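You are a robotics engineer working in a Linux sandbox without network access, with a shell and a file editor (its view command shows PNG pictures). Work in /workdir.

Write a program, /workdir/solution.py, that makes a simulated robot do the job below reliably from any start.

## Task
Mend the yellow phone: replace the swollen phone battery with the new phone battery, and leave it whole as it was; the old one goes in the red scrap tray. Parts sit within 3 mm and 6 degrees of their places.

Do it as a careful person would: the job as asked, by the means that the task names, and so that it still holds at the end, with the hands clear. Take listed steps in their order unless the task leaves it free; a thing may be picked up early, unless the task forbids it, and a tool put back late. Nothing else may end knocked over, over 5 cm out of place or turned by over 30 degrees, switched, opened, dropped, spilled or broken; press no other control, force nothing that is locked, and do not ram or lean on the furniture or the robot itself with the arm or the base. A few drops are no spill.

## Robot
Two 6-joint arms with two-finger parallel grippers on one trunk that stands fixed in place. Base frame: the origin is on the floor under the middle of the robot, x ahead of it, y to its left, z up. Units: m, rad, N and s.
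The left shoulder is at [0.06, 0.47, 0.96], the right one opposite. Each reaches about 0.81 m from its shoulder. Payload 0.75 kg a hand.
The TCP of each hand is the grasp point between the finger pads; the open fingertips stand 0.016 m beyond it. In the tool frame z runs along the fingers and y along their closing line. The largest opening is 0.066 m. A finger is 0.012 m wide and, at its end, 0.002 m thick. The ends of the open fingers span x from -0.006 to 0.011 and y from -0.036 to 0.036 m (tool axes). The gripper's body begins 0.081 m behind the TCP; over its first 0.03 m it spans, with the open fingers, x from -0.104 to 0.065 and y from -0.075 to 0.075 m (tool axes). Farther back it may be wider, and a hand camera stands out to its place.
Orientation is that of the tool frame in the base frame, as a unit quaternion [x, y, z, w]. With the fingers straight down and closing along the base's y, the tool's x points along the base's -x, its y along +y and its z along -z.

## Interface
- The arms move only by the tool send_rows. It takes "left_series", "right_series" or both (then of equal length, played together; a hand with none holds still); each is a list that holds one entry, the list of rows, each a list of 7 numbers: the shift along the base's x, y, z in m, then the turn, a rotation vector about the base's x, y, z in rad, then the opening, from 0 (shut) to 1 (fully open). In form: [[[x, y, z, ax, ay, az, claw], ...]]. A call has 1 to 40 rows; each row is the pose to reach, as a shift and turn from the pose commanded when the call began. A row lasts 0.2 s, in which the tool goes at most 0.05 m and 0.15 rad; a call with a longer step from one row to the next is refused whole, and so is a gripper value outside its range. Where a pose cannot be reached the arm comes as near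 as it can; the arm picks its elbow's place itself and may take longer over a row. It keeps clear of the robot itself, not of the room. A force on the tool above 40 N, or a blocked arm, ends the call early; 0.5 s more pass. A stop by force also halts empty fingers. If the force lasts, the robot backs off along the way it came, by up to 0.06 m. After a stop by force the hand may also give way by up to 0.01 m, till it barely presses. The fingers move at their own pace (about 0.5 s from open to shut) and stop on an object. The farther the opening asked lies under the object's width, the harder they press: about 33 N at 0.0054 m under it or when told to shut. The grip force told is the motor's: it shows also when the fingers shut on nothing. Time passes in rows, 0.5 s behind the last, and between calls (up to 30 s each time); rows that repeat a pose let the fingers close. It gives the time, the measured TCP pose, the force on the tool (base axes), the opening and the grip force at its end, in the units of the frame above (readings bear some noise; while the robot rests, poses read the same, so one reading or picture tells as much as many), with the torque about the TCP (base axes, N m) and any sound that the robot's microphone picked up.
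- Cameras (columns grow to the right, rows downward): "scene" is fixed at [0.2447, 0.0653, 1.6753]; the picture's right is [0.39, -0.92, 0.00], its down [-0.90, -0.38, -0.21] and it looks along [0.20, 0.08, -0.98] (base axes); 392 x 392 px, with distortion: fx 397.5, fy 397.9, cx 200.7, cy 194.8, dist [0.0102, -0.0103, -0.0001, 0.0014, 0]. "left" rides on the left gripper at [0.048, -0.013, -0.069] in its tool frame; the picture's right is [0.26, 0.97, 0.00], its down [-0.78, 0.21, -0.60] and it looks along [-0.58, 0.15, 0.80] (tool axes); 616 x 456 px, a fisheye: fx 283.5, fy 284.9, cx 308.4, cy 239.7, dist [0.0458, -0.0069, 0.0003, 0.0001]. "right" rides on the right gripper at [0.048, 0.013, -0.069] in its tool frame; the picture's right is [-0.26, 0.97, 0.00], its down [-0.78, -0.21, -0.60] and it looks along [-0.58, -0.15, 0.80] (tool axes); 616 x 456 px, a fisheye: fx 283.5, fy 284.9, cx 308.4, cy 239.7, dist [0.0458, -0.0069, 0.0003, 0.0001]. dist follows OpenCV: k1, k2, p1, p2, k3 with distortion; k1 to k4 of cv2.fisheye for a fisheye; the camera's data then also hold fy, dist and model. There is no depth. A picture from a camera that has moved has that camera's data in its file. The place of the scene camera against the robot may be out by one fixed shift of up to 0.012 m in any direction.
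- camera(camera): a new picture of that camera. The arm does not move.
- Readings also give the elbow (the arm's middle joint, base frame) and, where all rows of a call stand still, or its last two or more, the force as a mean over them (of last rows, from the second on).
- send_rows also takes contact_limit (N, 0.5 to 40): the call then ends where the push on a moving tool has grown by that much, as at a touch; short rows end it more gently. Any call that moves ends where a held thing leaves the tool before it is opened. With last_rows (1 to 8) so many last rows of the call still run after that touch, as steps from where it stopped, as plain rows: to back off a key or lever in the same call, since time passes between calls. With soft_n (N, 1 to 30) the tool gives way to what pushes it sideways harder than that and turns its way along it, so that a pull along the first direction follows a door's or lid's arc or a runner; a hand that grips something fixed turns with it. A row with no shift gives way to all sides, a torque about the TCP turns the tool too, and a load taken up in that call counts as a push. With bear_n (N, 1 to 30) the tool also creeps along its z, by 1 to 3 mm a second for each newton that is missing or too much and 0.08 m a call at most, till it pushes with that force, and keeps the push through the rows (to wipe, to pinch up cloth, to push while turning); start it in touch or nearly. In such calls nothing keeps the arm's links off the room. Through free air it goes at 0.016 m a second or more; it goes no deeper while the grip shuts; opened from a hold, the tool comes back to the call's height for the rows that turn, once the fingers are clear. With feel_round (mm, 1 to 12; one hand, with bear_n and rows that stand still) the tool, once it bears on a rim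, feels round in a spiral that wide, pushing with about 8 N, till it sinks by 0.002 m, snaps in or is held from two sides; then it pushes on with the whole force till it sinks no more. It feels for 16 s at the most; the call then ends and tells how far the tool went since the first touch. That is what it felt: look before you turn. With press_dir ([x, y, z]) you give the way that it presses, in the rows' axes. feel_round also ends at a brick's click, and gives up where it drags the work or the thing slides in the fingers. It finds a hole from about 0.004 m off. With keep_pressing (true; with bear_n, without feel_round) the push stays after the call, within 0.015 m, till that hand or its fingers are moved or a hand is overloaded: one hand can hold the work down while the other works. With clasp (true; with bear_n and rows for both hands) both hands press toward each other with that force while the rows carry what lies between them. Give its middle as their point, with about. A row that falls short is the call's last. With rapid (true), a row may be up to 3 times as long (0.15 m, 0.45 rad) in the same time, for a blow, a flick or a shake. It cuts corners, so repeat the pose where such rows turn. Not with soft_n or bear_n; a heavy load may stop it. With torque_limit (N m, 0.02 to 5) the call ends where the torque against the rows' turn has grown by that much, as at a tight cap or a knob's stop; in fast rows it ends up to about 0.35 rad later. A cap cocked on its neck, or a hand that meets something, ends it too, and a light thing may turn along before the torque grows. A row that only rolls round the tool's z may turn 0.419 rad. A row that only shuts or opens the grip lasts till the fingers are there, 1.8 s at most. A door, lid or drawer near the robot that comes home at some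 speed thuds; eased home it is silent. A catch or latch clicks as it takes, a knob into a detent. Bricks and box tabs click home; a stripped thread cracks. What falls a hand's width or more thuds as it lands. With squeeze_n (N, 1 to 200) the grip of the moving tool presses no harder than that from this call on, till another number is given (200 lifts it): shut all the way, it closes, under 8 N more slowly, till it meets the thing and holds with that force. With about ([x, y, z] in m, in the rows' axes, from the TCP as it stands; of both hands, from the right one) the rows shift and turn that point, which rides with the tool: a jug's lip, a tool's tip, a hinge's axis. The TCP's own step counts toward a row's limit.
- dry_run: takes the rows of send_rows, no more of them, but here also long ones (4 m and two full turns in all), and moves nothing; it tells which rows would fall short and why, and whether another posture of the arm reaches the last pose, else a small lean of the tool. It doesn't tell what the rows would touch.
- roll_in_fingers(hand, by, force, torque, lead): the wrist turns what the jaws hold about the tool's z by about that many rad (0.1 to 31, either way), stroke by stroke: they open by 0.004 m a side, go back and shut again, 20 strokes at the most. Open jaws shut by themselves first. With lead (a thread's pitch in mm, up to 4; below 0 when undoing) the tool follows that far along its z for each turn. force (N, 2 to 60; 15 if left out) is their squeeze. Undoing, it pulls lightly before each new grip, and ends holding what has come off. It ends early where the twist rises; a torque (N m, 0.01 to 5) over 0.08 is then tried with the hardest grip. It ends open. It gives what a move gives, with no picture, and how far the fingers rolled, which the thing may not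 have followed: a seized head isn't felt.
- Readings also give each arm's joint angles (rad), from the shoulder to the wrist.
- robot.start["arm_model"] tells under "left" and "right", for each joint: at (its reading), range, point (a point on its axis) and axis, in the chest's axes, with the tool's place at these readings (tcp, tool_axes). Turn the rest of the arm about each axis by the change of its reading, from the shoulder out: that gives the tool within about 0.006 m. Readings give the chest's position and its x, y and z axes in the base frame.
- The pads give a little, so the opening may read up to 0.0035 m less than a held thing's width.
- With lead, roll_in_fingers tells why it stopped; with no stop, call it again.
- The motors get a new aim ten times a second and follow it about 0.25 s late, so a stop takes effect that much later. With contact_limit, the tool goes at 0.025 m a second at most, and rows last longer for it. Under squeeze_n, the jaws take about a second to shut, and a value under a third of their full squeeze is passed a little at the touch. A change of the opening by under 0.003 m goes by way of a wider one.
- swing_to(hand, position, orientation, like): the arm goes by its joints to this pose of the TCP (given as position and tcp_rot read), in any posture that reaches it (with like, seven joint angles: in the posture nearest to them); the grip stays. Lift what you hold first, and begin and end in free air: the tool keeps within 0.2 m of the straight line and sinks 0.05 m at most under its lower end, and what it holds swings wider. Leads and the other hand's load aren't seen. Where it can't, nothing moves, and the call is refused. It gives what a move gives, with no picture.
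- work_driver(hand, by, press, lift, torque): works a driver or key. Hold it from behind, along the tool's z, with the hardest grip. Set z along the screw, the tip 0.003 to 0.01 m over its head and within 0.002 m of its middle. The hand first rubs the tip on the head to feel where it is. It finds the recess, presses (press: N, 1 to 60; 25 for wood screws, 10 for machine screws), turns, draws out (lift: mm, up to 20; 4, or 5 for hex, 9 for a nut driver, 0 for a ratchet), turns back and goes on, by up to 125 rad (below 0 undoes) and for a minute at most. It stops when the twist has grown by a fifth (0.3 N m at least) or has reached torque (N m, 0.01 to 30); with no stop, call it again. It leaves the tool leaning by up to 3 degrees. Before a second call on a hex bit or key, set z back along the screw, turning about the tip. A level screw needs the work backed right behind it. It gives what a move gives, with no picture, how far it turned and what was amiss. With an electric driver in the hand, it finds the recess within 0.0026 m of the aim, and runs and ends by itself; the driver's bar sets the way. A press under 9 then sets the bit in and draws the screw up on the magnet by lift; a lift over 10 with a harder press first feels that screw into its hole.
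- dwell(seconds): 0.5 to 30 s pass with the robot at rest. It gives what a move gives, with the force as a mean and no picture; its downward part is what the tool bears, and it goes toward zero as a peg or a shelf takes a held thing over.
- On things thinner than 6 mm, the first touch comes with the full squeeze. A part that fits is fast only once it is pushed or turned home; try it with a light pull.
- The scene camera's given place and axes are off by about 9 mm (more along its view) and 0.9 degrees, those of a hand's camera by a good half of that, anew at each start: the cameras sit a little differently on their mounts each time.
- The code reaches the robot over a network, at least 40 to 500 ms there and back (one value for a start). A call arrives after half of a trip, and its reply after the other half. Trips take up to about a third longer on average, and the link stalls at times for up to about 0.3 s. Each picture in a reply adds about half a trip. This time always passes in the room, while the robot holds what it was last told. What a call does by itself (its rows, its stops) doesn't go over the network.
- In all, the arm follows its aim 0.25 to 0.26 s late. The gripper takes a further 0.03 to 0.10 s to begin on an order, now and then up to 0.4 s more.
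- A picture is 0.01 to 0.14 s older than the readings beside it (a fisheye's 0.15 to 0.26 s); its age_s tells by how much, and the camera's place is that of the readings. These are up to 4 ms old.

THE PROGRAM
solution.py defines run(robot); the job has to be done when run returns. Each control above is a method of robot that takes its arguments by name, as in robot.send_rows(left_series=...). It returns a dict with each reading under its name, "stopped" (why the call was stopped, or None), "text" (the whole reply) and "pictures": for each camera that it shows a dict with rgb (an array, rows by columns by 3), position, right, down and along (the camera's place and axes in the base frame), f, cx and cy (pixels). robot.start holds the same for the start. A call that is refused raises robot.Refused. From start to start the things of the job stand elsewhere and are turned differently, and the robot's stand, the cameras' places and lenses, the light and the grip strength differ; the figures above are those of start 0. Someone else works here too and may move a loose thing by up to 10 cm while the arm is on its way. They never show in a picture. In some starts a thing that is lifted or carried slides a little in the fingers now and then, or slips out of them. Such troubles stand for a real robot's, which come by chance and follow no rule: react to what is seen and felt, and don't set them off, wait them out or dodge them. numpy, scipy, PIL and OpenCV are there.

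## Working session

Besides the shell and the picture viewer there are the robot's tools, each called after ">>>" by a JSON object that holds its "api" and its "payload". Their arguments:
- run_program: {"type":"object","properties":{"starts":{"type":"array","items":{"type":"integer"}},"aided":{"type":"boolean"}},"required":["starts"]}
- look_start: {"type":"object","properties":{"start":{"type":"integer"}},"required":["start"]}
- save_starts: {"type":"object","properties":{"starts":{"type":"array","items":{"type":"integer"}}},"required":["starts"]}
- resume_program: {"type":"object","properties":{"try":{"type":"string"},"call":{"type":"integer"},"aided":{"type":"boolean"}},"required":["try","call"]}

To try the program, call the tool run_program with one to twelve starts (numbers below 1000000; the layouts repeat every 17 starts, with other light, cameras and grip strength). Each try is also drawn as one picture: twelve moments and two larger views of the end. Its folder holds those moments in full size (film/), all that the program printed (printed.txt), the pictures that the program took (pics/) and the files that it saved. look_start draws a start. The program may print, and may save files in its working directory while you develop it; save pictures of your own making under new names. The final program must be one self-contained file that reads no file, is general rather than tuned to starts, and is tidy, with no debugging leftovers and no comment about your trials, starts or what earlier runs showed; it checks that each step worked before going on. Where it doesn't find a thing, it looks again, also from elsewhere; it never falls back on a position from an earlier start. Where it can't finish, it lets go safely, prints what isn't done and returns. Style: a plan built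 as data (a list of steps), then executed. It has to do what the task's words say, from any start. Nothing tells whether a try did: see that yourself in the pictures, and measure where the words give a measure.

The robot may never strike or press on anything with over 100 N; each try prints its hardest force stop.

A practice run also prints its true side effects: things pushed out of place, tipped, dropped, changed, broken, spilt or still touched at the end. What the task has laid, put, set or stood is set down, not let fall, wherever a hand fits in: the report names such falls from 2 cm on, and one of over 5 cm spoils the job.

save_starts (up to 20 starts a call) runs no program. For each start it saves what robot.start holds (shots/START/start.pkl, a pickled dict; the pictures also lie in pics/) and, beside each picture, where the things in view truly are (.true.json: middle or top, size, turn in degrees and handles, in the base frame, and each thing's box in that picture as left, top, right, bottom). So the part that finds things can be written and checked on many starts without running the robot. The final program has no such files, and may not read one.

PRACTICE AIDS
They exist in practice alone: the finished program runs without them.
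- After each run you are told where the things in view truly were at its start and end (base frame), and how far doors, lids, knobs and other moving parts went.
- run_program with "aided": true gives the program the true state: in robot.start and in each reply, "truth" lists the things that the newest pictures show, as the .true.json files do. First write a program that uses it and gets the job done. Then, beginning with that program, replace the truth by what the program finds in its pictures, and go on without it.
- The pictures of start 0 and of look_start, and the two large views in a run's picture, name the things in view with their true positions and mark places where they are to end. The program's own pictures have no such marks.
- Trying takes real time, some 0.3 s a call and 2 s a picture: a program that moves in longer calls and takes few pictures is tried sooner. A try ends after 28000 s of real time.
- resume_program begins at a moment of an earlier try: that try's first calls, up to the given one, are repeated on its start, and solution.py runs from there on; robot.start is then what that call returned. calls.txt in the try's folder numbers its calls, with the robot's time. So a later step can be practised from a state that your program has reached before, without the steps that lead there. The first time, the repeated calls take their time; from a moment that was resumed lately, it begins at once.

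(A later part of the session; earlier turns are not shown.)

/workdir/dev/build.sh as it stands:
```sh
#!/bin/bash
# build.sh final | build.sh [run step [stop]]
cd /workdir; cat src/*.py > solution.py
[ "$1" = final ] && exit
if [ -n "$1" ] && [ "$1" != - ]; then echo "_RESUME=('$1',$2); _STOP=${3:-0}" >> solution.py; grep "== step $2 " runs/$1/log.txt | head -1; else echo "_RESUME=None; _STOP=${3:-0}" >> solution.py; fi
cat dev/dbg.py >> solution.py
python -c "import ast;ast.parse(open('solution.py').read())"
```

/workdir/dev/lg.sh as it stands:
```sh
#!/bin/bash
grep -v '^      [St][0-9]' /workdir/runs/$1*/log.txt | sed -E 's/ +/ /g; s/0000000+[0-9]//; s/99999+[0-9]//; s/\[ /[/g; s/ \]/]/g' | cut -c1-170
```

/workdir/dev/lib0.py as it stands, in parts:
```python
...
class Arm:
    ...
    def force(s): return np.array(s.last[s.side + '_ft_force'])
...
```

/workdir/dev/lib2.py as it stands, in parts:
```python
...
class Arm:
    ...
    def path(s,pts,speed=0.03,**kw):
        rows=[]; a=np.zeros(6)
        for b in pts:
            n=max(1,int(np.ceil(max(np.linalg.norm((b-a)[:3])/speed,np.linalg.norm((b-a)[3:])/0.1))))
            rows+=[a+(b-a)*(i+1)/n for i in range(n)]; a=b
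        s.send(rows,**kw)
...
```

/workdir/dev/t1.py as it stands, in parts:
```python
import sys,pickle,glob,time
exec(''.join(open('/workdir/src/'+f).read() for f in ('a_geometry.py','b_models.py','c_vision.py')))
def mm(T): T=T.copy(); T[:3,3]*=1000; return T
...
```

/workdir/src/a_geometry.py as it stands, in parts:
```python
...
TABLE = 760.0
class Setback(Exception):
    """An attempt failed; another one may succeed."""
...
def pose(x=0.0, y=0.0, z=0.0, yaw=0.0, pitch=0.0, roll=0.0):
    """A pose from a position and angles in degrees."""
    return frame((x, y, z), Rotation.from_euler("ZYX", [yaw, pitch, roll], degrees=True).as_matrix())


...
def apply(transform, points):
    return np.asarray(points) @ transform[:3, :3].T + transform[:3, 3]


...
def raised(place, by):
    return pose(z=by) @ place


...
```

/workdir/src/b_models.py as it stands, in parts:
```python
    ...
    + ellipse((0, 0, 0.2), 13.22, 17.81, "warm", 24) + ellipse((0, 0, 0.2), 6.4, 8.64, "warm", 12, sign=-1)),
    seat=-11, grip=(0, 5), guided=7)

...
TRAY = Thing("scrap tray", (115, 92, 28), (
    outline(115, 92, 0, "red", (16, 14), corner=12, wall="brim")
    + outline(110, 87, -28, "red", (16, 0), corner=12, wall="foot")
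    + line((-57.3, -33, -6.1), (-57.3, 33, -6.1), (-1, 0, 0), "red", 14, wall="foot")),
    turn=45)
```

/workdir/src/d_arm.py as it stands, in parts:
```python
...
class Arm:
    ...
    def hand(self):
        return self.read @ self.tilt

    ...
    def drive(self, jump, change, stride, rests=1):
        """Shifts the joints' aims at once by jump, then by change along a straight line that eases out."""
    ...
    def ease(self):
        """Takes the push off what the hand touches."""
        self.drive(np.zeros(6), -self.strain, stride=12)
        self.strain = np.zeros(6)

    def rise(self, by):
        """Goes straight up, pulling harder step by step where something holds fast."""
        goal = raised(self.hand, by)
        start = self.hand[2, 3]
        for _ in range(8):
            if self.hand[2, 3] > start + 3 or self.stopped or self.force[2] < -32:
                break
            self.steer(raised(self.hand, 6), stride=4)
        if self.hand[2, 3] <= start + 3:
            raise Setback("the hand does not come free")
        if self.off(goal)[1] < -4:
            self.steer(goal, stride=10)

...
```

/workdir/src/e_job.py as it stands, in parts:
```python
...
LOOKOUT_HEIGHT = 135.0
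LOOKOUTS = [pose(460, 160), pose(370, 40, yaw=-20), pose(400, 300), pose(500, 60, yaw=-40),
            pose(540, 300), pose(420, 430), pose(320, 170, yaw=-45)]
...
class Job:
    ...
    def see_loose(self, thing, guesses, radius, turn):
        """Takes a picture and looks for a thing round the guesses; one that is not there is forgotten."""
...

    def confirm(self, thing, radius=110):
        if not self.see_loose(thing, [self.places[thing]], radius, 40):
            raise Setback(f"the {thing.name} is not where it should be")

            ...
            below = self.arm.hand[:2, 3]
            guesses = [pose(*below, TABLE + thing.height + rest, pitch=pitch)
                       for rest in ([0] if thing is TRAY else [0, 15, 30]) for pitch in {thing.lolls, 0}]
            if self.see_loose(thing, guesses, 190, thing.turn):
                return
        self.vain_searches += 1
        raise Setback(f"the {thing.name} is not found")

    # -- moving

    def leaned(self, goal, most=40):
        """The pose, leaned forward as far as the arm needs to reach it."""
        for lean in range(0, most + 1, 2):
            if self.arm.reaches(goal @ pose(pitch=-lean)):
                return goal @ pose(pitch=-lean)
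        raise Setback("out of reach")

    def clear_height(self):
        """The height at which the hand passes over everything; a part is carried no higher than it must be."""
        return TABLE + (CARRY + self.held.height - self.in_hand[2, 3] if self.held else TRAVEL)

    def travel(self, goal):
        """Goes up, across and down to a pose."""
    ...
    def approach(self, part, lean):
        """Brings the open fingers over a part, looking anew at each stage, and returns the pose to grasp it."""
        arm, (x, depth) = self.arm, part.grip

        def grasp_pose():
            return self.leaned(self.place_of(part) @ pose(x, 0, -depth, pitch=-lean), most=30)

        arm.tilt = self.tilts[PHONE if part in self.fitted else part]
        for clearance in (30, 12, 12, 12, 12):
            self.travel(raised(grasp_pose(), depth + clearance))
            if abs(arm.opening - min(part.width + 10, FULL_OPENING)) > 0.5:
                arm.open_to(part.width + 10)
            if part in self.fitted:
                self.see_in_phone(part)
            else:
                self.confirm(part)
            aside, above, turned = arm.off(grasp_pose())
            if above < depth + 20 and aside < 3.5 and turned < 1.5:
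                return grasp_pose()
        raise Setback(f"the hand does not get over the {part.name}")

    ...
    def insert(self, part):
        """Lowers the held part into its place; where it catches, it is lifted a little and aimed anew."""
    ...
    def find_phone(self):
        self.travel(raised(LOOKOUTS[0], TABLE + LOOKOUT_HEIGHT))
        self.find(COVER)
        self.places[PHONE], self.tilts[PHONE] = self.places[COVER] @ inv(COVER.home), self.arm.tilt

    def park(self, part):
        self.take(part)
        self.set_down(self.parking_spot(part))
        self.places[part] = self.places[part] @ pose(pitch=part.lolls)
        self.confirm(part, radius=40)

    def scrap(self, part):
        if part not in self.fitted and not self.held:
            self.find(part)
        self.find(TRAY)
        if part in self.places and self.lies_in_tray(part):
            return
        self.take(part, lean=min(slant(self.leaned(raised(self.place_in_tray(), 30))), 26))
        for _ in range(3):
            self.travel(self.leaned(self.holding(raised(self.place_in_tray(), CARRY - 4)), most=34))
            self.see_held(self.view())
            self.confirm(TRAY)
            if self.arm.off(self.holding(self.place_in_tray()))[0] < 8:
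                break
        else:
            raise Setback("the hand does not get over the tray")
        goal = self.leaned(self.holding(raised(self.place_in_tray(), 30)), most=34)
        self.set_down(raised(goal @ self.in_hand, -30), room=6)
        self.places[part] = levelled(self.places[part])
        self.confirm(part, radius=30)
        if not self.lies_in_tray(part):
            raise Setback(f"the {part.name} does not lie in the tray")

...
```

View /workdir/w/m.png

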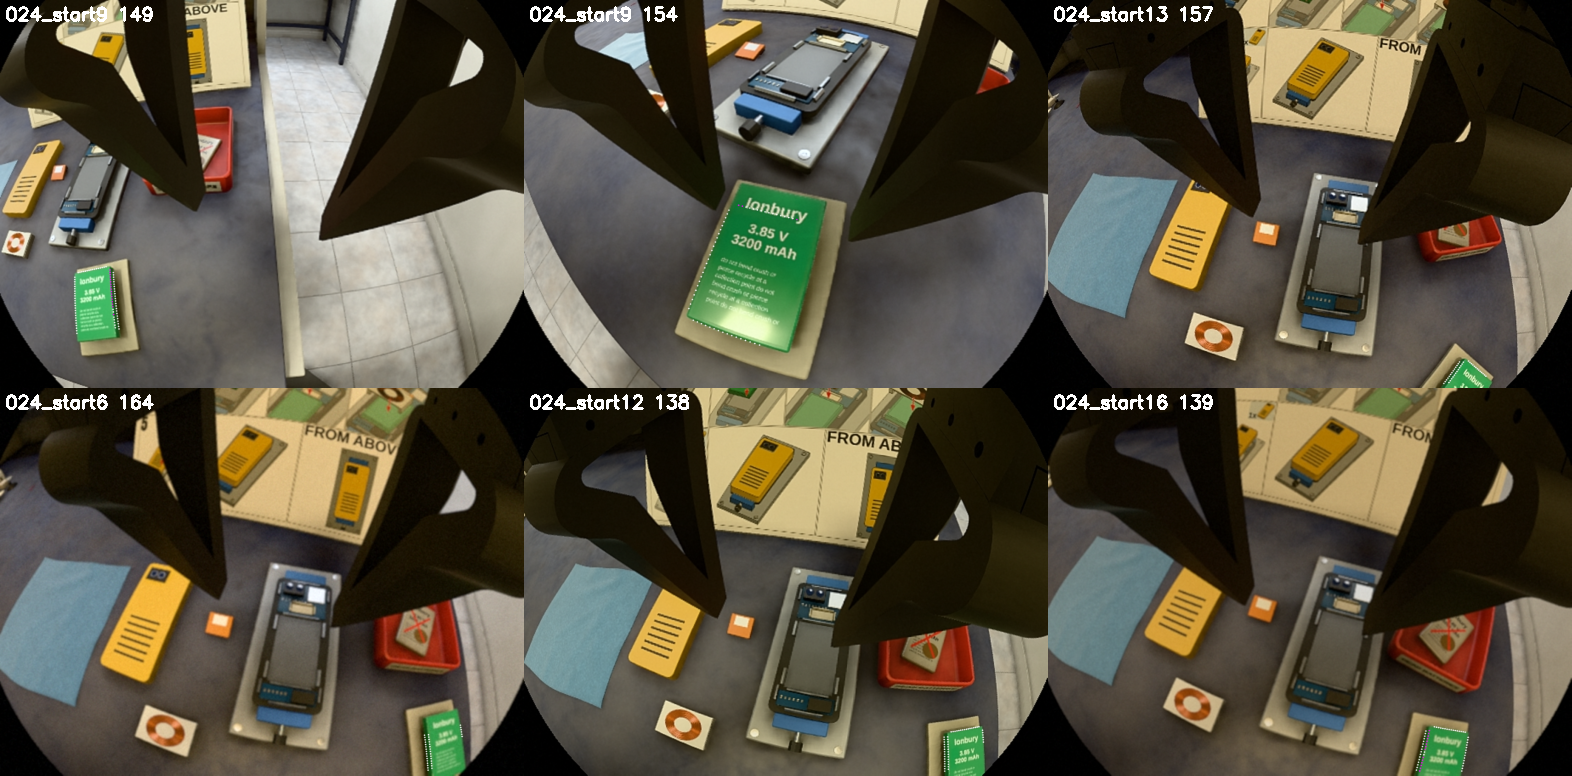

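```bash
cd /workdir && cat > dev/sub.py <<'E'
def sub(p,pairs):
    p='/workdir/src/'+p; s=open(p).read()
    for a,b in pairs:
        if isinstance(a,tuple):
            i=s.index(a[0]); j=s.index(a[1],i); s=s[:i]+b+s[j:]
        else:
            assert s.count(a)==1,(p,a,s.count(a)); s=s.replace(a,b)
    open(p,'w').write(s)
E
python - <<'E'
import sys; sys.path.insert(0,'dev'); from sub import sub
sub('b_models.py',[("seat=-11, grip=(0, 5), guided=7)","seat=-11, grip=(0, 5), guided=7, likeness=0.66)")])
sub('d_arm.py',[
 ("self.drive(np.zeros(6), -self.strain, stride=12)","self.drive(np.zeros(6), -self.strain - self.slack, stride=12)"),
 ("if self.hand[2, 3] > start + 3 or self.stopped or self.force[2] < -32:","if self.hand[2, 3] > start + 3 or self.force[2] < -30:"),
])
sub('e_job.py',[
 (("    def confirm(","    # -- moving"),'''    def confirm(self, thing):
        if not self.see_loose(thing, [self.places[thing]], 30, 30):
            raise Setback(f"the {thing.name} is not where it should be")

    def scout(self, thing, spot, height, radius):
        """Goes over a spot and looks for a thing round it, at any height at which it may lie."""
        self.travel(self.leaned(self.facing(*spot, self.clear_height() if self.held else TABLE + height)))
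        rests = [0] if thing is TRAY else [0, 8, 16, 24, 32]
        guesses = [pose(*spot, TABLE + thing.height + rest, pitch=pitch) for rest in rests for pitch in {thing.lolls, 0}]
        return self.see_loose(thing, guesses, radius, thing.turn)

    def find(self, thing):
        """Finds a thing whose place is not known. What a lookout shows is checked from right above it.

        After a search in vain, the next one is made from a little aside.
        """
        if thing in self.places:
            return
        aside = apply(pose(yaw=137 * self.vain_searches), (35 * min(self.vain_searches, 1), 0, 0))[:2]
        for spot in [self.arm.hand[:2, 3], *LOOKOUTS]:
            if (self.scout(thing, spot + aside, LOOKOUT_HEIGHT, 190)
                    and self.scout(thing, self.places.pop(thing)[:2, 3], LOOKOUT_HEIGHT - 40, 60)):
                return
        self.vain_searches += 1
        raise Setback(f"the {thing.name} is not found")

'''),
 ('''    def leaned(self''','''    def facing(self, x, y, z):
        """A pose of the hand, turned a good way towards the line from the shoulder."""
        ahead, left, _ = np.subtract((x, y, z), self.arm.shoulder)
        return pose(x, y, z, yaw=0.6 * np.degrees(np.arctan2(left, ahead)))

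    def leaned(self'''),
 (("LOOKOUTS = [","PARKING"),"LOOKOUTS = [(460, 160), (380, 40), (400, 300), (490, 40), (540, 300), (420, 430), (310, 170), (300, -30)]\n"),
 ("        self.travel(raised(LOOKOUTS[0], TABLE + LOOKOUT_HEIGHT))\n","        self.travel(self.facing(*LOOKOUTS[0], TABLE + LOOKOUT_HEIGHT))\n"),
 ("self.confirm(part, radius=40)","self.confirm(part)"),
 ("self.confirm(part, radius=30)","self.confirm(part)"),
])
E
grep -n "facing\b" src/e_job.py; grep '!!cam' runs/024_start1/log.txt | cut -c1-600
```

```text
107:        self.travel(self.leaned(self.facing(*spot, self.clear_height() if self.held else TABLE + height)))
129:    def facing(self, x, y, z):
326:        self.travel(self.facing(*LOOKOUTS[0], TABLE + LOOKOUT_HEIGHT))
      !!cam 4 ['stopped', 'text', 'taken', 'truth', 'pictures'] ['taken']
```

```bash
cd /workdir && dev/build.sh && python -c "
import ast;ast.parse(open('solution.py').read());print('ok')"; rm -rf runs/008* runs/010* runs/011* runs/012* runs/013* runs/014*; df -h /workdir | tail -1
```

```text
ok
/dev/vda        252G  2.5G   79G   4% /
```

>>> {"api": "run_program", "payload": {"starts": [9,13,17,19,21,22,23,25,27,29,30,32], "aided": true}}

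```text
start 9: the program ran to its end; ended at 470 s after 320 calls; force stops 0; side effects: none; picture: runs/025_start9/film.png
truly, at the start (base frame, m): new phone battery middle [0.347, 0.188, 0.778], turned -74.0 degrees; phone back cover middle [0.495, 0.238, 0.787], turned -90.0 degrees; red scrap tray top [0.526, 0.119, 0.764], turned -89.0 degrees; battery rest middle [0.347, 0.188, 0.767], turned -74.0 degrees; microfibre cloth middle [0.447, 0.532, 0.761], its own corners [[0.548, 0.452, 0.761], [0.529, 0.628, 0.761], [0.352, 0.61, 0.761], [0.371, 0.434, 0.761]], 100% lying open; red scrap tray middle [0.526, 0.119, 0.774], turned -89.0 degrees; phone repair leaflet middle [0.743, 0.266, 0.893], turned -84.0 degrees
truly, at the end (base frame, m): phone back cover middle [0.495, 0.238, 0.787], turned -90.0 degrees; swollen phone battery middle [0.52, 0.112, 0.767], turned -112.0 degrees; red scrap tray top [0.526, 0.117, 0.764], turned -90.0 degrees; red scrap tray middle [0.526, 0.117, 0.774], turned -90.0 degrees; battery rest middle [0.347, 0.188, 0.767], turned -74.0 degrees; phone repair leaflet middle [0.743, 0.266, 0.893], turned -84.0 degrees; microfibre cloth middle [0.447, 0.532, 0.761], its own corners [[0.548, 0.452, 0.761], [0.529, 0.628, 0.761], [0.352, 0.61, 0.761], [0.371, 0.434, 0.761]], 100% lying open
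The battery is replaced and the phone is closed.

start 13: the program ran to its end; ended at 624 s after 321 calls; force stops 0; side effects: none; picture: runs/025_start13/film.png
truly, at the start (base frame, m): new phone battery middle [0.366, 0.018, 0.778], turned -128.0 degrees; phone back cover middle [0.495, 0.138, 0.787], turned -90.0 degrees; red scrap tray top [0.563, 0.017, 0.764], turned -76.0 degrees; battery rest middle [0.366, 0.018, 0.767], turned -128.0 degrees; microfibre cloth middle [0.447, 0.432, 0.761], its own corners [[0.547, 0.352, 0.761], [0.528, 0.528, 0.761], [0.352, 0.51, 0.761], [0.371, 0.334, 0.761]], 100% lying open; red scrap tray middle [0.563, 0.017, 0.774], turned -76.0 degrees; phone repair leaflet middle [0.764, 0.172, 0.893], turned -90.0 degrees
truly, at the end (base frame, m): phone back cover middle [0.495, 0.138, 0.787], turned -90.0 degrees; swollen phone battery middle [0.552, 0.013, 0.767], turned -101.0 degrees; red scrap tray top [0.563, 0.021, 0.764], turned -77.0 degrees; red scrap tray middle [0.563, 0.021, 0.774], turned -77.0 degrees; battery rest middle [0.366, 0.018, 0.767], turned -128.0 degrees; phone repair leaflet middle [0.764, 0.172, 0.893], turned -90.0 degrees; microfibre cloth middle [0.447, 0.432, 0.761], its own corners [[0.547, 0.352, 0.761], [0.528, 0.528, 0.761], [0.352, 0.51, 0.761], [0.371, 0.334, 0.761]], 100% lying open; kitchen scale tare button middle [0.949, 0.156, 0.959], slid to -0.0 (shut 0.0, open 0.002)
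truly, parts that move: kitchen scale tare button slides from 0 (shut) to 2 (open) mm: -0 at the start, -0 to -0 on the way, -0 at the end
The battery is replaced and the phone is closed.

start 17: the program ran to its end; ended at 476 s after 320 calls; force stops 0; side effects: none; picture: runs/025_start17/film.png
truly, at the start (base frame, m): new phone battery middle [0.376, 0.052, 0.778], turned -84.0 degrees; phone back cover middle [0.495, 0.188, 0.787], turned -90.0 degrees; red scrap tray top [0.544, 0.072, 0.764], turned -80.0 degrees; battery rest middle [0.376, 0.052, 0.767], turned -84.0 degrees; red scrap tray middle [0.544, 0.072, 0.774], turned -80.0 degrees; microfibre cloth middle [0.447, 0.482, 0.761], its own corners [[0.548, 0.402, 0.761], [0.529, 0.578, 0.761], [0.352, 0.56, 0.761], [0.371, 0.384, 0.761]], 100% lying open; phone repair leaflet middle [0.724, 0.233, 0.893], turned -90.0 degrees
truly, at the end (base frame, m): phone back cover middle [0.495, 0.188, 0.787], turned -90.0 degrees; swollen phone battery middle [0.538, 0.067, 0.767], turned -103.0 degrees; red scrap tray top [0.544, 0.072, 0.764], turned -80.0 degrees; red scrap tray middle [0.544, 0.072, 0.774], turned -80.0 degrees; phone repair leaflet middle [0.724, 0.233, 0.893], turned -90.0 degrees; battery rest middle [0.376, 0.052, 0.767], turned -84.0 degrees; microfibre cloth middle [0.447, 0.482, 0.761], its own corners [[0.548, 0.402, 0.761], [0.529, 0.578, 0.761], [0.352, 0.56, 0.761], [0.371, 0.384, 0.761]], 100% lying open
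put the swollen battery in the scrap tray: the scrap tray is not where it should be
The battery is replaced and the phone is closed.

start 19: the program ran to its end; ended at 622 s after 364 calls; force stops 0; side effects: none; picture: runs/025_start19/film.png
truly, at the start (base frame, m): new phone battery middle [0.377, -0.011, 0.778], turned -87.0 degrees; phone back cover middle [0.495, 0.138, 0.787], turned -90.0 degrees; red scrap tray top [0.541, 0.004, 0.764], turned -93.0 degrees; battery rest middle [0.377, -0.011, 0.767], turned -87.0 degrees; microfibre cloth middle [0.447, 0.432, 0.761], its own corners [[0.547, 0.352, 0.761], [0.528, 0.528, 0.761], [0.352, 0.51, 0.761], [0.371, 0.334, 0.761]], 100% lying open; red scrap tray middle [0.541, 0.004, 0.774], turned -93.0 degrees; phone repair leaflet middle [0.758, 0.216, 0.893], turned -87.0 degrees
truly, at the end (base frame, m): phone back cover middle [0.495, 0.138, 0.787], turned -90.0 degrees; swollen phone battery middle [0.53, 0.004, 0.767], turned -116.0 degrees; red scrap tray top [0.542, 0.005, 0.764], turned -93.0 degrees; red scrap tray middle [0.542, 0.005, 0.774], turned -93.0 degrees; battery rest middle [0.377, -0.011, 0.767], turned -87.0 degrees; phone repair leaflet middle [0.758, 0.216, 0.893], turned -87.0 degrees; microfibre cloth middle [0.447, 0.432, 0.761], its own corners [[0.547, 0.352, 0.761], [0.528, 0.528, 0.761], [0.352, 0.51, 0.761], [0.371, 0.334, 0.761]], 100% lying open
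The battery is replaced and the phone is closed.

start 21: the program ran to its end; ended at 538 s after 334 calls; force stops 0; side effects: none; picture: runs/025_start21/film.png
truly, at the start (base frame, m): new phone battery middle [0.386, -0.003, 0.778], turned -101.0 degrees; phone back cover middle [0.495, 0.138, 0.787], turned -90.0 degrees; red scrap tray top [0.525, 0.007, 0.764], turned -90.0 degrees; battery rest middle [0.386, -0.003, 0.767], turned -101.0 degrees; red scrap tray middle [0.525, 0.007, 0.774], turned -90.0 degrees; microfibre cloth middle [0.447, 0.432, 0.761], its own corners [[0.548, 0.352, 0.761], [0.529, 0.528, 0.761], [0.352, 0.51, 0.761], [0.371, 0.334, 0.761]], 100% lying open
truly, at the end (base frame, m): phone back cover middle [0.495, 0.138, 0.787], turned -90.0 degrees; swollen phone battery middle [0.519, 0.003, 0.767], turned -113.0 degrees; red scrap tray top [0.525, 0.007, 0.764], turned -90.0 degrees; red scrap tray middle [0.525, 0.007, 0.774], turned -90.0 degrees; phone repair leaflet middle [0.728, 0.181, 0.893], turned -94.0 degrees; battery rest middle [0.386, -0.003, 0.767], turned -101.0 degrees; microfibre cloth middle [0.447, 0.432, 0.761], its own corners [[0.548, 0.352, 0.761], [0.529, 0.528, 0.761], [0.352, 0.51, 0.761], [0.371, 0.334, 0.761]], 100% lying open
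The battery is replaced and the phone is closed.

start 22: the program ran to its end; ended at 684 s after 401 calls; force stops 0; side effects: none; picture: runs/025_start22/film.png
truly, at the start (base frame, m): new phone battery middle [0.435, 0.059, 0.778], turned -92.0 degrees; phone back cover middle [0.545, 0.188, 0.787], turned -90.0 degrees; red scrap tray top [0.585, 0.057, 0.764], turned -84.0 degrees; battery rest middle [0.435, 0.059, 0.767], turned -92.0 degrees; red scrap tray middle [0.585, 0.057, 0.774], turned -84.0 degrees; microfibre cloth middle [0.497, 0.482, 0.761], its own corners [[0.597, 0.402, 0.761], [0.578, 0.578, 0.761], [0.402, 0.56, 0.761], [0.421, 0.384, 0.761]], 100% lying open
truly, at the end (base frame, m): phone back cover middle [0.545, 0.188, 0.787], turned -90.0 degrees; swollen phone battery middle [0.577, 0.053, 0.767], turned -107.0 degrees; red scrap tray top [0.585, 0.059, 0.764], turned -84.0 degrees; red scrap tray middle [0.585, 0.059, 0.774], turned -84.0 degrees; battery rest middle [0.435, 0.058, 0.767], turned -92.0 degrees; phone repair leaflet middle [0.775, 0.273, 0.893], turned -89.0 degrees; microfibre cloth middle [0.497, 0.482, 0.761], its own corners [[0.597, 0.402, 0.761], [0.578, 0.578, 0.761], [0.402, 0.56, 0.761], [0.421, 0.384, 0.761]], 100% lying open
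The battery is replaced and the phone is closed.

start 23: the program ran to its end; ended at 613 s after 388 calls; force stops 0; side effects: none; picture: runs/025_start23/film.png
truly, at the start (base frame, m): new phone battery middle [0.408, -0.015, 0.778], turned -79.0 degrees; phone back cover middle [0.495, 0.138, 0.787], turned -90.0 degrees; red scrap tray top [0.54, 0.009, 0.764], turned -91.0 degrees; battery rest middle [0.408, -0.015, 0.767], turned -79.0 degrees; red scrap tray middle [0.54, 0.009, 0.774], turned -91.0 degrees; microfibre cloth middle [0.447, 0.432, 0.761], its own corners [[0.547, 0.352, 0.761], [0.528, 0.528, 0.761], [0.352, 0.51, 0.761], [0.371, 0.334, 0.761]], 100% lying open
truly, at the end (base frame, m): phone back cover middle [0.495, 0.138, 0.787], turned -90.0 degrees; swollen phone battery middle [0.536, 0.004, 0.767], turned -114.0 degrees; red scrap tray top [0.541, 0.01, 0.764], turned -91.0 degrees; red scrap tray middle [0.541, 0.01, 0.774], turned -91.0 degrees; battery rest middle [0.408, -0.015, 0.767], turned -79.0 degrees; phone repair leaflet middle [0.753, 0.215, 0.893], turned -94.0 degrees; microfibre cloth middle [0.447, 0.432, 0.761], its own corners [[0.547, 0.352, 0.761], [0.528, 0.528, 0.761], [0.352, 0.51, 0.761], [0.371, 0.334, 0.761]], 100% lying open
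snap on the back cover: the back cover does not sit right
The battery is replaced and the phone is closed.

start 25: the program ran to its end; ended at 489 s after 331 calls; force stops 0; side effects: none; picture: runs/025_start25/film.png
truly, at the start (base frame, m): new phone battery middle [0.376, -0.011, 0.778], turned -75.0 degrees; phone back cover middle [0.495, 0.138, 0.787], turned -90.0 degrees; red scrap tray top [0.536, 0.004, 0.764], turned -100.0 degrees; battery rest middle [0.376, -0.011, 0.767], turned -75.0 degrees; microfibre cloth middle [0.447, 0.432, 0.761], its own corners [[0.548, 0.352, 0.761], [0.529, 0.528, 0.761], [0.352, 0.51, 0.761], [0.371, 0.334, 0.761]], 100% lying open; phone repair leaflet middle [0.728, 0.256, 0.893], turned -92.0 degrees; red scrap tray middle [0.536, 0.004, 0.774], turned -100.0 degrees
truly, at the end (base frame, m): phone back cover middle [0.495, 0.138, 0.787], turned -90.0 degrees; swollen phone battery middle [0.53, 0.0, 0.767], turned -122.0 degrees; red scrap tray top [0.536, 0.004, 0.764], turned -100.0 degrees; red scrap tray middle [0.536, 0.004, 0.774], turned -100.0 degrees; phone repair leaflet middle [0.728, 0.256, 0.893], turned -92.0 degrees; battery rest middle [0.376, -0.011, 0.767], turned -75.0 degrees; microfibre cloth middle [0.447, 0.432, 0.761], its own corners [[0.548, 0.352, 0.761], [0.529, 0.528, 0.761], [0.352, 0.51, 0.761], [0.371, 0.334, 0.761]], 100% lying open
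The battery is replaced and the phone is closed.

start 27: the program ran to its end; ended at 574 s after 342 calls; force stops 0; side effects: none; picture: runs/025_start27/film.png
truly, at the start (base frame, m): new phone battery middle [0.408, 0.034, 0.778], turned -77.0 degrees; phone back cover middle [0.495, 0.138, 0.787], turned -90.0 degrees; red scrap tray top [0.55, 0.029, 0.764], turned -89.0 degrees; battery rest middle [0.408, 0.034, 0.767], turned -77.0 degrees; red scrap tray middle [0.55, 0.029, 0.774], turned -89.0 degrees; microfibre cloth middle [0.447, 0.432, 0.761], its own corners [[0.548, 0.352, 0.761], [0.529, 0.528, 0.761], [0.352, 0.51, 0.761], [0.371, 0.334, 0.761]], 100% lying open
truly, at the end (base frame, m): phone back cover middle [0.495, 0.138, 0.787], turned -90.0 degrees; swollen phone battery middle [0.542, 0.024, 0.767], turned -112.0 degrees; red scrap tray top [0.55, 0.029, 0.764], turned -89.0 degrees; red scrap tray middle [0.55, 0.029, 0.774], turned -89.0 degrees; battery rest middle [0.408, 0.034, 0.767], turned -77.0 degrees; phone repair leaflet middle [0.741, 0.163, 0.893], turned -94.0 degrees; microfibre cloth middle [0.447, 0.432, 0.761], its own corners [[0.548, 0.352, 0.761], [0.529, 0.528, 0.761], [0.352, 0.51, 0.761], [0.371, 0.334, 0.761]], 100% lying open
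truly, parts that move: kitchen scale tare button slides from 0 (shut) to 2 (open) mm: -0 at the start, -0 to -0 on the way, -0 at the end
snap on the back cover: the back cover is not where it should be
The battery is replaced and the phone is closed.

start 29: the program ran to its end; ended at 903 s after 560 calls; force stops 0; side effects: none; picture: runs/025_start29/film.png
truly, at the start (base frame, m): new phone battery middle [0.402, -0.012, 0.778], turned -83.0 degrees; phone back cover middle [0.495, 0.138, 0.787], turned -90.0 degrees; red scrap tray top [0.528, 0.03, 0.764], turned -88.0 degrees; battery rest middle [0.402, -0.012, 0.767], turned -83.0 degrees; red scrap tray middle [0.528, 0.03, 0.774], turned -88.0 degrees
truly, at the end (base frame, m): phone back cover middle [0.495, 0.138, 0.787], turned -90.0 degrees; swollen phone battery middle [0.519, 0.026, 0.767], turned -111.0 degrees; red scrap tray top [0.528, 0.03, 0.764], turned -88.0 degrees; red scrap tray middle [0.528, 0.03, 0.774], turned -88.0 degrees; phone repair leaflet middle [0.731, 0.215, 0.893], turned -88.0 degrees; battery rest middle [0.402, -0.012, 0.767], turned -83.0 degrees; microfibre cloth middle [0.447, 0.432, 0.761], its own corners [[0.548, 0.352, 0.761], [0.529, 0.528, 0.761], [0.352, 0.51, 0.761], [0.371, 0.334, 0.761]], 100% lying open
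fit the new battery: the new battery does not go in
fit the new battery: the new battery does not go in
plug in the battery connector: the battery connector does not sit right
The battery is replaced and the phone is closed.

start 30: the program ran to its end; ended at 491 s after 329 calls; force stops 0; side effects: none; picture: runs/025_start30/film.png
truly, at the start (base frame, m): new phone battery middle [0.366, 0.018, 0.778], turned -128.0 degrees; phone back cover middle [0.495, 0.138, 0.787], turned -90.0 degrees; red scrap tray top [0.563, 0.017, 0.764], turned -76.0 degrees; battery rest middle [0.366, 0.018, 0.767], turned -128.0 degrees; microfibre cloth middle [0.447, 0.432, 0.761], its own corners [[0.548, 0.352, 0.761], [0.529, 0.528, 0.761], [0.352, 0.51, 0.761], [0.371, 0.334, 0.761]], 100% lying open; red scrap tray middle [0.563, 0.017, 0.774], turned -76.0 degrees; phone repair leaflet middle [0.764, 0.172, 0.893], turned -90.0 degrees
truly, at the end (base frame, m): phone back cover middle [0.495, 0.138, 0.787], turned -90.0 degrees; swollen phone battery middle [0.553, 0.01, 0.767], turned -97.0 degrees; red scrap tray top [0.563, 0.017, 0.764], turned -76.0 degrees; red scrap tray middle [0.563, 0.017, 0.774], turned -76.0 degrees; battery rest middle [0.366, 0.018, 0.767], turned -128.0 degrees; phone repair leaflet middle [0.764, 0.172, 0.893], turned -90.0 degrees; microfibre cloth middle [0.447, 0.432, 0.761], its own corners [[0.548, 0.352, 0.761], [0.529, 0.528, 0.761], [0.352, 0.51, 0.761], [0.371, 0.334, 0.761]], 100% lying open
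The battery is replaced and the phone is closed.

start 32: the program ran to its end; ended at 641 s after 395 calls; force stops 0; side effects: none; picture: runs/025_start32/film.png
truly, at the start (base frame, m): new phone battery middle [0.347, 0.071, 0.778], turned -72.0 degrees; phone back cover middle [0.495, 0.138, 0.787], turned -90.0 degrees; red scrap tray top [0.541, 0.027, 0.764], turned -92.0 degrees; battery rest middle [0.347, 0.071, 0.767], turned -72.0 degrees; red scrap tray middle [0.541, 0.027, 0.774], turned -92.0 degrees; microfibre cloth middle [0.447, 0.432, 0.761], its own corners [[0.548, 0.352, 0.761], [0.529, 0.528, 0.761], [0.352, 0.51, 0.761], [0.371, 0.334, 0.761]], 100% lying open; phone repair leaflet middle [0.731, 0.165, 0.893], turned -94.0 degrees
truly, at the end (base frame, m): phone back cover middle [0.495, 0.138, 0.787], turned -90.0 degrees; swollen phone battery middle [0.532, 0.021, 0.767], turned -116.0 degrees; red scrap tray top [0.541, 0.027, 0.764], turned -92.0 degrees; red scrap tray middle [0.541, 0.027, 0.774], turned -92.0 degrees; phone repair leaflet middle [0.731, 0.165, 0.893], turned -94.0 degrees; battery rest middle [0.346, 0.071, 0.767], turned -72.0 degrees; microfibre cloth middle [0.447, 0.432, 0.761], its own corners [[0.548, 0.352, 0.761], [0.529, 0.528, 0.761], [0.352, 0.51, 0.761], [0.371, 0.334, 0.761]], 100% lying open
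fit the new battery: the phone is not seen clearly
fit the charging coil plate: the charging coil plate does not sit right
The battery is replaced and the phone is closed.
```

```bash
cd /workdir && for s in 17 23 27 32; do echo "=== $s"; dev/lg.sh 025_start$s | grep -B6 -A4 SETB | cut -c1-130; done; echo ==== 29;  dev/lg.sh 025_start29 | sed -n '/== step 7/,/== step 9/p' | grep -E "against|SETB|inphone|lower|!!" | cut -c1-100
```

```text
=== 17
 lower False [-0.5 -0.2 0.1] [0.3 -0.2 -0.1] [-1. 0.3 0.3]
 open 0 38.9 [-2.2 0.4 2.2] [485.5 186.3 784.]
 rose [485.5 184.9 806.3]
 held@131 [1.5 0. 4.2] [0.1 14.2 -0.3] 0.94/0.57*
 held@134 [1.6 -0.1 4.2] [-0.1 14.3 -0.2] 0.94/0.65*
 loose@135 scrap tray False 0.50/1.00* [([0.544, 0.072, 0.774], 10.0, 0)]
 ## SETBACK the scrap tray is not where it should be 
 ease [3.6 -2.7 -0.9] [539.3 62.9 804.3]
== step 6 put the swollen battery in the scrap tray (call 137, t=214)
 loose@139 scrap tray [547.2 69.2 788.7] [8.4 0. -0.] 0.61/1.00* [([0.544, 0.072, 0.774], 10.0, 0)]
 loose@142 scrap tray [546.9 68.7 789.2] [8.6 -0. -0.] 0.54/1.00* [([0.544, 0.072, 0.774], 10.0, 0)]
=== 23
 press from [496.5 136.9 794.4]
 press 26.0 [0. -0.4 28.3] [496.7 136.9 794.1] [0. 49. 17. -2. 3. 0.]
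 ease [0.3 0. 1.7] [496.4 137. 794.7]
 rose [496.3 136.8 817.6]
 open 68 65.9 [2. -1.2 -1.] [499.1 136.4 821.4]
 inphone back cover [0. -0.4 0.1] [-0.3 -0.1 0.] 0.95/1.00 [([0.495, 0.138, 0.787], 0.0, 0)]
 ## SETBACK the back cover does not sit right 
 ease [-4.4 2. 0.2] [499.8 135.3 823.8]
== step 10 snap on the back cover (call 353, t=562)
 loose@356 back cover [497.2 137. 794.4] [3.2 -0. 0.] 0.96/1.00* [([0.495, 0.138, 0.787], 0.0, 0)]
 loose@359 back cover [496.9 136.9 794.4] [3.2 -0. -0.] 0.94/1.00* [([0.495, 0.138, 0.787], 0.0, 0)]
=== 27
 rose [489.7 132.5 811.6]
 phone@283 [499.1 135.5 779.4] [-1.5 0. -0.] 0.82/1.00 tilt [-2. 2. -0.3]
 inphone charging coil plate [0.2 -1. 0.3] [0.1 -0.2 0.3] 1.00/1.00 [([0.484, 0.137, 0.784], 0.0, 0)]
== step 10 snap on the back cover (call 283, t=468)
 open 68 66.0 [0. 0.1 0.3] [501.2 286.7 800.4]
 loose@289 back cover False 0.84/0.14* [([0.523, 0.232, 0.767], 1.0, 0)]
 ## SETBACK the back cover is not where it should be 
 ease [-1.1 0.4 -0.8] [498.5 287.1 800.4]
== step 10 snap on the back cover (call 291, t=482)
 loose@294 back cover [526.4 230.6 772.] [-0.3 0. 0.] 0.91/1.00* [([0.523, 0.232, 0.767], 1.0, 0)]
 loose@297 back cover [527.3 230.7 772.1] [-0. -0. -0.] 1.00/1.00* [([0.523, 0.232, 0.767], 1.0, 0)]
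=== 32
 rose [348.3 78.8 805.3]
 held@180 [0.4 0.1 6.6] [-0.2 -1.2 -1.] 0.75/1.00
 held@183 [0.2 0.1 6.9] [0. -1.7 -1.1] 0.73/1.00
 phone@183 [501.8 142. 781.4] [3.6 0. -0.] 0.51/0.71* tilt [3.7 -5.3 0.3]
 against [-1.5 7.3 17.2] [2.8 -2.1 -0.]
 held@185 [0.2 0. 6.7] [0. -1.8 -0.8] 0.75/1.00
 ## SETBACK the phone is not seen clearly 0.66/0.69*
 ease [-1.6 1.1 -1.] [487.9 141.5 793.7]
== step 7 fit the new battery (call 187, t=326)
 held@188 [0.6 -0. 6.3] [-0. -1.8 0.7] 0.75/1.00
 phone@188 [497.4 140.9 782.8] [3. -0. -0.] 0.64/0.97 tilt [4. -4.1 0.3]
--
 press 13.0 [-2.6 1.3 15.1] [485.1 141.9 786.2] [0. 28. 0. -2. -1. -0.]
 ease [2.7 -0.4 0.8] [484.7 141.6 786.4]
 open 58 58.1 [2.1 -1.3 -0.5] [484.3 140.9 786.7]
 rose [484.8 140.8 816.6]
 phone@312 [496.7 142.3 781.9] [3.1 0. -0.] 0.88/0.96 tilt [4. -4.4 0.3]
 inphone charging coil plate [0.2 0.2 1.3] [0.4 4.4 -0.8] 1.00/1.00 [([0.484, 0.138, 0.786], 1.0, 6)]
 ## SETBACK the charging coil plate does not sit right 
 ease [1.5 -0.9 -0.3] [486. 140.1 817.1]
== step 9 fit the charging coil plate (call 314, t=515)
 open 59 58.1 [-1.6 0.5 0.5] [485.9 139.7 824.5]
 loose@317 charging coil plate [489.3 141.1 794.5] [3.8 0. -0.] 1.00/1.00* [([0.484, 0.138, 0.786], 1.0, 6)]
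==== 29
 lower False [0.1 0.4 -3.8] [0.5 0.9 0.] [2.1 -3.1 0.]
 against [1.8 -1.6 23.1] [-0.3 -0.3 -0.7]
 lower True [0.5 -0.2 3.2] [-0.3 0.5 -0.3] [-4.4 2.6 7.7]
 against [-0. -0.2 3.6] [-0.2 1.7 -0.5]
 lower True [-0. 0.6 3.8] [-0.2 0.3 0.1] [-3.2 2. 6.]
 against [-0.6 1. 4.1] [0.3 -0.1 -0.2]
 lower True [0.7 -0.1 4.1] [-0.5 -0.5 0.2] [-3.2 3.1 6.6]
 against [1.2 -0.2 3.9] [0.1 -0.4 -0.5]
 lower True [0.4 -0.3 4.] [-0.5 -0. -0.] [-0.2 1.6 4.]
 against [0.6 -0.2 3.8] [0. 0.3 -0.8]
 lower True [0.6 -0.5 3.6] [-0.7 0.3 0.] [-2.2 2.4 10.7]
 against [0.2 -0.2 3.8] [0.1 0.4 -0.7]
 lower True [0.6 -0.4 3.9] [-0.6 0.5 -0.] [-4.3 3.9 5.2]
 against [0.4 0. 3.9] [-0.1 0.3 -0.3]
 lower True [1.3 -0.7 3.8] [-0.4 0.3 0.1] [-2.2 1.2 6.]
 against [1. -0.5 3.6] [0.2 0.5 -0.6]
 lower True [0.7 -0.2 3.4] [-0.3 0.6 -0.] [1. -0.4 3.6]
 against [0.6 -0.1 3.9] [-0.1 0.5 -0.3]
 ## SETBACK the new battery does not go in 
 against [2. 1.9 19.7] [0.1 -0.2 1.7]
 against [-2.3 -1.3 13.5] [0.1 -0.4 -1.7]
 against [0.2 1.5 15.5] [0. -0.1 -0.3]
 lower True [0.5 -0. 3.3] [-0.3 0.2 -0.3] [-3.3 3. 3.2]
 against [-0.2 -0.2 3.8] [-0.3 1.2 -0.3]
 lower True [0.7 -0.7 3.8] [0.2 1.1 -0.5] [-3.3 3. 6.9]
 against [0.6 -0.3 4.] [-0.4 0.8 0.2]
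 lower True [-0.3 -0.3 4.2] [0.6 1.4 -0.1] [-5.2 4.6 8.7]
 against [-0.3 -0.1 4.3] [-0.2 1.4 0.6]
 lower True [1.3 -0.7 4.7] [0.1 -0.8 -0.1] [-1.7 1.2 5.1]
 against [1.5 -0.6 4.1] [0.2 -1.1 -0.]
 lower True [0.3 0.3 4.2] [0.8 -0.2 -0.] [-3.7 4.3 4.7]
 against [-0.7 0.4 4.7] [-0.2 -0.5 1.]
 lower True [0.1 -1. 4.6] [0.8 -0.5 0.1] [-4.3 3.3 4.2]
 against [1.2 -1.3 4.1] [0.3 -0.1 0.9]
 lower True [1.1 -0.8 4.2] [1.5 0.4 0.] [-3.9 4.7 7.7]
 against [0.8 -0.8 4.3] [-0.1 0.5 1.5]
 lower True [-0.2 -0.1 4.5] [2.3 1.1 -0.1] [-5.1 4. 6.6]
 against [-1. -0.3 5.] [-0.2 0.7 2.2]
 ## SETBACK the new battery does not go in 
 against [-0.2 0.9 16.2] [-0.2 -0.3 0.3]
 lower True [1.4 0.6 3.4] [-0.2 -0.3 0.] [-2.1 0.8 4.7]
 against [0.2 0.5 4.2] [-0.2 -0.1 -0.1]
 lower True [1.4 -1.3 4.3] [-0.5 0. -0.2] [0.4 -1.3 10.1]
 against [1.8 -1.3 3.7] [0.1 0.6 -0.7]
 lower True [0.2 -0.1 3.5] [-0. 1.5 -0.] [-3.4 4.2 6.4]
 against [-0.4 0.2 4.1] [-0.3 1.4 -0.1]
 lower True [0.2 -0.1 3.8] [-0.1 1.5 0.] [-2.1 1.2 5.9]
 against [1.2 -0.5 3.8] [0.1 1.5 -0.2]
 lower True [0.4 -1.1 5.1] [-0.5 0.3 -0.3] [-3.1 2.8 6.6]
 against [-0.1 -0.5 0.5] [-0.1 -0.5 -0.5]
 inphone new battery [-0.1 -0.5 0.6] [-0.1 -0.1 0.3] 1.00/0.98 [([0.484, 0.138, 0.783], 0.0, 0)]
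 lower False [0.4 0.4 0.5] [0.4 -0.4 0.4] [1.1 -0.6 0.4]
 against [-1.2 2.5 21.4] [0.2 -2.2 -0.6]
 against [-1.3 -1.1 13.3] [-0.5 0.3 0.5]
 lower True [1.9 -1. 2.3] [0.6 0.1 -0.1] [0.7 0.1 5.7]
 against [1.5 -1.2 2.2] [-0.1 0. 1.]
 !! 437 None ['heard: snap']
 lower True [-0.7 -0.5 0.5] [1.5 1.1 0.2] [-0.8 1.3 5.2]
 against [-0.8 -0.3 0.9] [0.4 0.5 1.7]
 !! 440 None ['heard: pop']
 inphone battery connector [-0.9 -0.1 2.5] [0.6 -0.3 0.3] 1.00/1.00 [([0.517, 0.138, 0.788], 1.0, 0)
 ## SETBACK the battery connector does not sit right 
 lower False [-1.5 0.7 -0.2] [0.3 0.3 -0.3] [-3.8 3.3 1.1]
 against [-2.3 1.8 17.6] [0. -0.1 0.1]
 !! 476 None ['heard: snap']
 lower True [0.2 -0.4 0.9] [-0.5 -0.7 -0.2] [-4.7 2.2 10.3]
 against [-0.6 -0.4 1.6] [0.1 -0.9 -0.5]
 !! 480 None ['heard: pop']
 inphone battery connector [-0.6 -0.3 1.2] [-0.1 -1.1 0.4] 1.00/1.00 [([0.518, 0.138, 0.787], 0.0, 0
```

```bash
cd /workdir && f() { sed -E 's/ +/ /g; s/\[ /[/g; s/ \]/]/g' | cut -c1-130; }; grep -B12 -A3 "lower False \[ *0.1 *0.4 -3.8" runs/025_start29/log.txt | f; echo; grep -B7 -A4 -E "!! (440|480)" runs/025_start29/log.txt | f; echo ==23; sed -n '/== step 10/,/SETB/p' runs/025_start23/log.txt | tail -42 | f | head -28; echo; grep -c "heard: pop" runs/02[45]*/log.txt | tr '\n' ' ' | sed 's/runs.//g; s/.log.txt//g'
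```

```text
 S167 [-1.1 -1.5 2.] [-0.1 -0.1 -0.1] F [0.9 -0.8 -0.9] z809.6 g45.9
 open 50 50.0 [2. -5.3 -1.4] [408.1 -14.3 807.4]
 loose@169 new battery [408.8 -9.7 778.4] [6.7 -0. 0.] 1.00/1.00* [([0.402, -0.012, 0.778], 7.0, 0)]
 S170 [-0. 2.7 -2.9] [0.4 0.1 0.6] F [-2.1 3.2 -0.4] z792.5 g50.0
 S171 [0.7 -0.7 1.8] [-0.2 0.1 -0.] F [-3.7 3.9 0.4] z792.2 g50.0
 loose@172 new battery [408.4 -9.2 778.6] [6.6 -0. -0.] 1.00/1.00* [([0.402, -0.012, 0.778], 7.0, 0)]
 t173 [0.3 -1.3 0.3] [-0.2 0.8 -0.1] F [1.7 -0.3 1.] z788.4 g50.0
 t174 [-0.3 1.5 0.1] [0.7 1. 0.] F [-1.5 4. 0.8] z784.5 g50.0
 t175 [-0.1 -1.2 -0.8] [0.1 1.1 -0.1] F [-0.9 2.4 0.3] z783.7 g50.0
 t176 [0.2 -0.2 -0.1] [0.4 1. -0.2] F [1.6 -1.8 0.9] z783.6 g50.0
 t177 [-0.3 0.2 0.4] [0.5 1. -0.2] F [-2.5 3.1 0.3] z780.0 g50.0
 t178 [0.1 0.4 -6.2] [0.5 0.9 0.] F [2.1 -3.1 0.] z770.4 g50.0
 lower False [0.1 0.4 -3.8] [0.5 0.9 0.] [2.1 -3.1 0.]
 open 0 38.9 [-3.3 4.2 0.1] [408.5 -7.4 772.2]
 S180 [0.3 -0.8 -1.7] [0. -0.1 -0.] F [-0.5 0.2 -2.1] z776.5 g38.9
 S181 [0.1 -1.5 -0.3] [-0.2 -0.1 -0.1] F [0.2 -0.3 -3.1] z803.3 g38.9

 t437 [-0.7 -0.5 1.3] [1.5 1.1 0.2] F [-0.8 1.3 5.2] z786.4 g23.0
 lower True [-0.7 -0.5 0.5] [1.5 1.1 0.2] [-0.8 1.3 5.2]
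 held@438 [-4.8 -0.1 3.] [0.1 -1.5 0.6] 0.76/1.00
 phone@438 [500.4 139.1 777.7] [0.5 -0. -0.] 0.43/0.97 tilt [-1.6 0.3 -0.2]
 against [-0.8 -0.3 0.9] [0.4 0.5 1.7]
 press from [526.3 139.2 786.4]
 press 13.0 [0.4 0.2 14.3] [526.3 139.4 786.1] [0. 29. 0. 0. 0. -1.]
 !! 440 None ['heard: pop']
 ease [-1.5 1.3 0.5] [525.9 139.4 786.8]
 open 33 32.9 [0.7 -0.5 0.2] [526.5 138.9 786.9]
 S442 [3.1 -1.5 5.5] [-0.3 -0.6 -0.1] F [5.5 -3.6 -0.7] z798.4 g32.9
 S443 [1.8 -1.1 3.6] [-0.2 -0.3 -0.] F [0.1 1.1 -1.5] z819.0 g32.9
--
 t476 [0.2 -0.4 1.8] [-0.5 -0.7 -0.2] F [-4.7 2.2 10.3] z786.4 g23.0
 lower True [0.2 -0.4 0.9] [-0.5 -0.7 -0.2] [-4.7 2.2 10.3]
 held@477 [-2.6 -0. 3.8] [0. -0.2 0.1] 0.71/1.00
 phone@477 [500.7 139.3 777.6] [0.2 0. 0.] 0.42/1.00 tilt [-1.7 0.3 -0.2]
 against [-0.6 -0.4 1.6] [0.1 -0.9 -0.5]
 press from [524.8 138.9 786.4]
 press 13.0 [-2.9 0.8 17.5] [524.2 139.4 785.9] [-1. 36. 0. 0. 0. 1.]
 !! 480 None ['heard: pop']
 ease [2.3 -1.2 -0.1] [523.8 139.3 786.1]
 open 33 32.9 [3.4 -2.9 -0.5] [524.7 139.3 786.3]
 S482 [-0.7 0.6 -0.2] [0.1 0.2 0.] F [0.5 -0.1 -1.6] z792.1 g32.9
 S483 [1.1 -0.4 0.9] [0. 0. 0.] F [0.8 0.3 -0.9] z815.7 g32.9
==23
 S358 [-0.9 -0.5 -1.6] [0.1 0.2 -0.] F [0.3 0.6 1.3] z804.7 g65.9
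 loose@359 back cover [496.9 136.9 794.4] [3.2 -0. -0.] 0.94/1.00* [([0.495, 0.138, 0.787], 0.0, 0)]
 t360 [0. -0.7 -1.2] [0.3 0.3 -0.1] F [1.4 -1. 1.6] z799.5 g65.9
 t361 [-0.2 -0.5 -0.5] [0.3 0.3 -0.1] F [0. -0.2 0.5] z799.0 g65.9
 t362 [0.8 0.2 -0.8] [0.4 -0.1 -0.2] F [1. -0.3 -0.4] z794.2 g65.9
 t363 [-1.8 1. -2.3] [0.6 0.5 0.3] F [-2.1 1.4 0.8] z787.9 g65.9
 t364 [-1.2 0.6 -1.9] [0.6 0.5 0.3] F [-3.5 2.7 0.4] z784.8 g65.9
 lower False [-1.2 0.6 -1.1] [0.6 0.5 0.3] [-3.5 2.7 0.4]
 open 0 56.9 [-5.5 3.3 0.7] [495.9 136.9 784.6]
 S366 [-0.1 0.1 -5.9] [0.1 0.1 -0.] F [2.8 -1.6 -7.6] z784.7 g56.9
 !! 367 None ['heard: pop']
 S367 [-1.2 0.9 -1.3] [0.3 0.1 -0.1] F [0.2 0.6 -2.1] z789.4 g56.9
 S368 [-0.3 -0.8 -0.9] [-0.1 0.1 -0.] F [-0.5 0.6 -2.2] z805.3 g56.9
 rose [495.6 136.1 805.3]
 held@369 [1.4 0.1 9.9] [-0.2 -0.5 -0.4] 0.89/1.00
 S370 [0.7 -0.9 1.3] [-0.1 -0.2 -0.2] F [1.1 -0.5 -2.] z809.8 g56.9
 held@371 [1.4 0.1 9.9] [-0.2 -0.5 -0.4] 0.89/1.00
 against [0.7 -0.9 25.4] [-0.2 -0.2 -0.1]
 t372 [1.2 -0.3 3.6] [0. -0.2 -0.1] F [-0.1 0.3 0.9] z809.4 g56.9
 t373 [-0.2 0.4 1.1] [0.2 0.3 -0.] F [-3.4 2.4 0.3] z806.5 g56.9
 t374 [1. -0.8 2.2] [-0.1 0.1 0.1] F [-2.3 0.5 0.6] z804.7 g56.9
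 t375 [0.8 -0.8 -0.] [0. 0.2 0.1] F [-0.2 -0.1 0.6] z800.7 g56.9
 t376 [-1.1 1.9 -2.2] [0.7 0.7 -0.4] F [-2.1 2.1 -0.7] z794.5 g56.9
 t377 [-0. 1.1 -0.9] [0.4 0.4 -0.2] F [-3.4 2.4 -0.6] z793.6 g56.9
 t378 [-0.6 -0.8 0.1] [-0. 0.6 -0.] F [-2.3 1.2 -0.1] z789.7 g56.9
 t379 [-0.2 -0.7 1.3] [-0. 0.6 -0.] F [-2.5 2.2 0.4] z787.0 g56.9
 t380 [0.8 -0.9 1.7] [0.1 0.4 -0.] F [-3.5 2.2 4.8] z785.4 g56.9
 lower True [0.8 -0.9 0.9] [0.1 0.4 -0.] [-3.5 2.2 4.8]

024_start1:2 024_start11:2 024_start12:2 024_start13:2 024_start14:2 024_start15:3 024_start16:2 024_start2:2 024_start4:3 024_start6:2 024_start7:3 024_start9:2 025_start13:2 025_start17:2 025_start19:2 025_start21:2 025_start22:2 025_start23:3 025_start25:2 025_start27:2 025_start29:4 025_start30:3 025_start32:4 025_start9:2 
```

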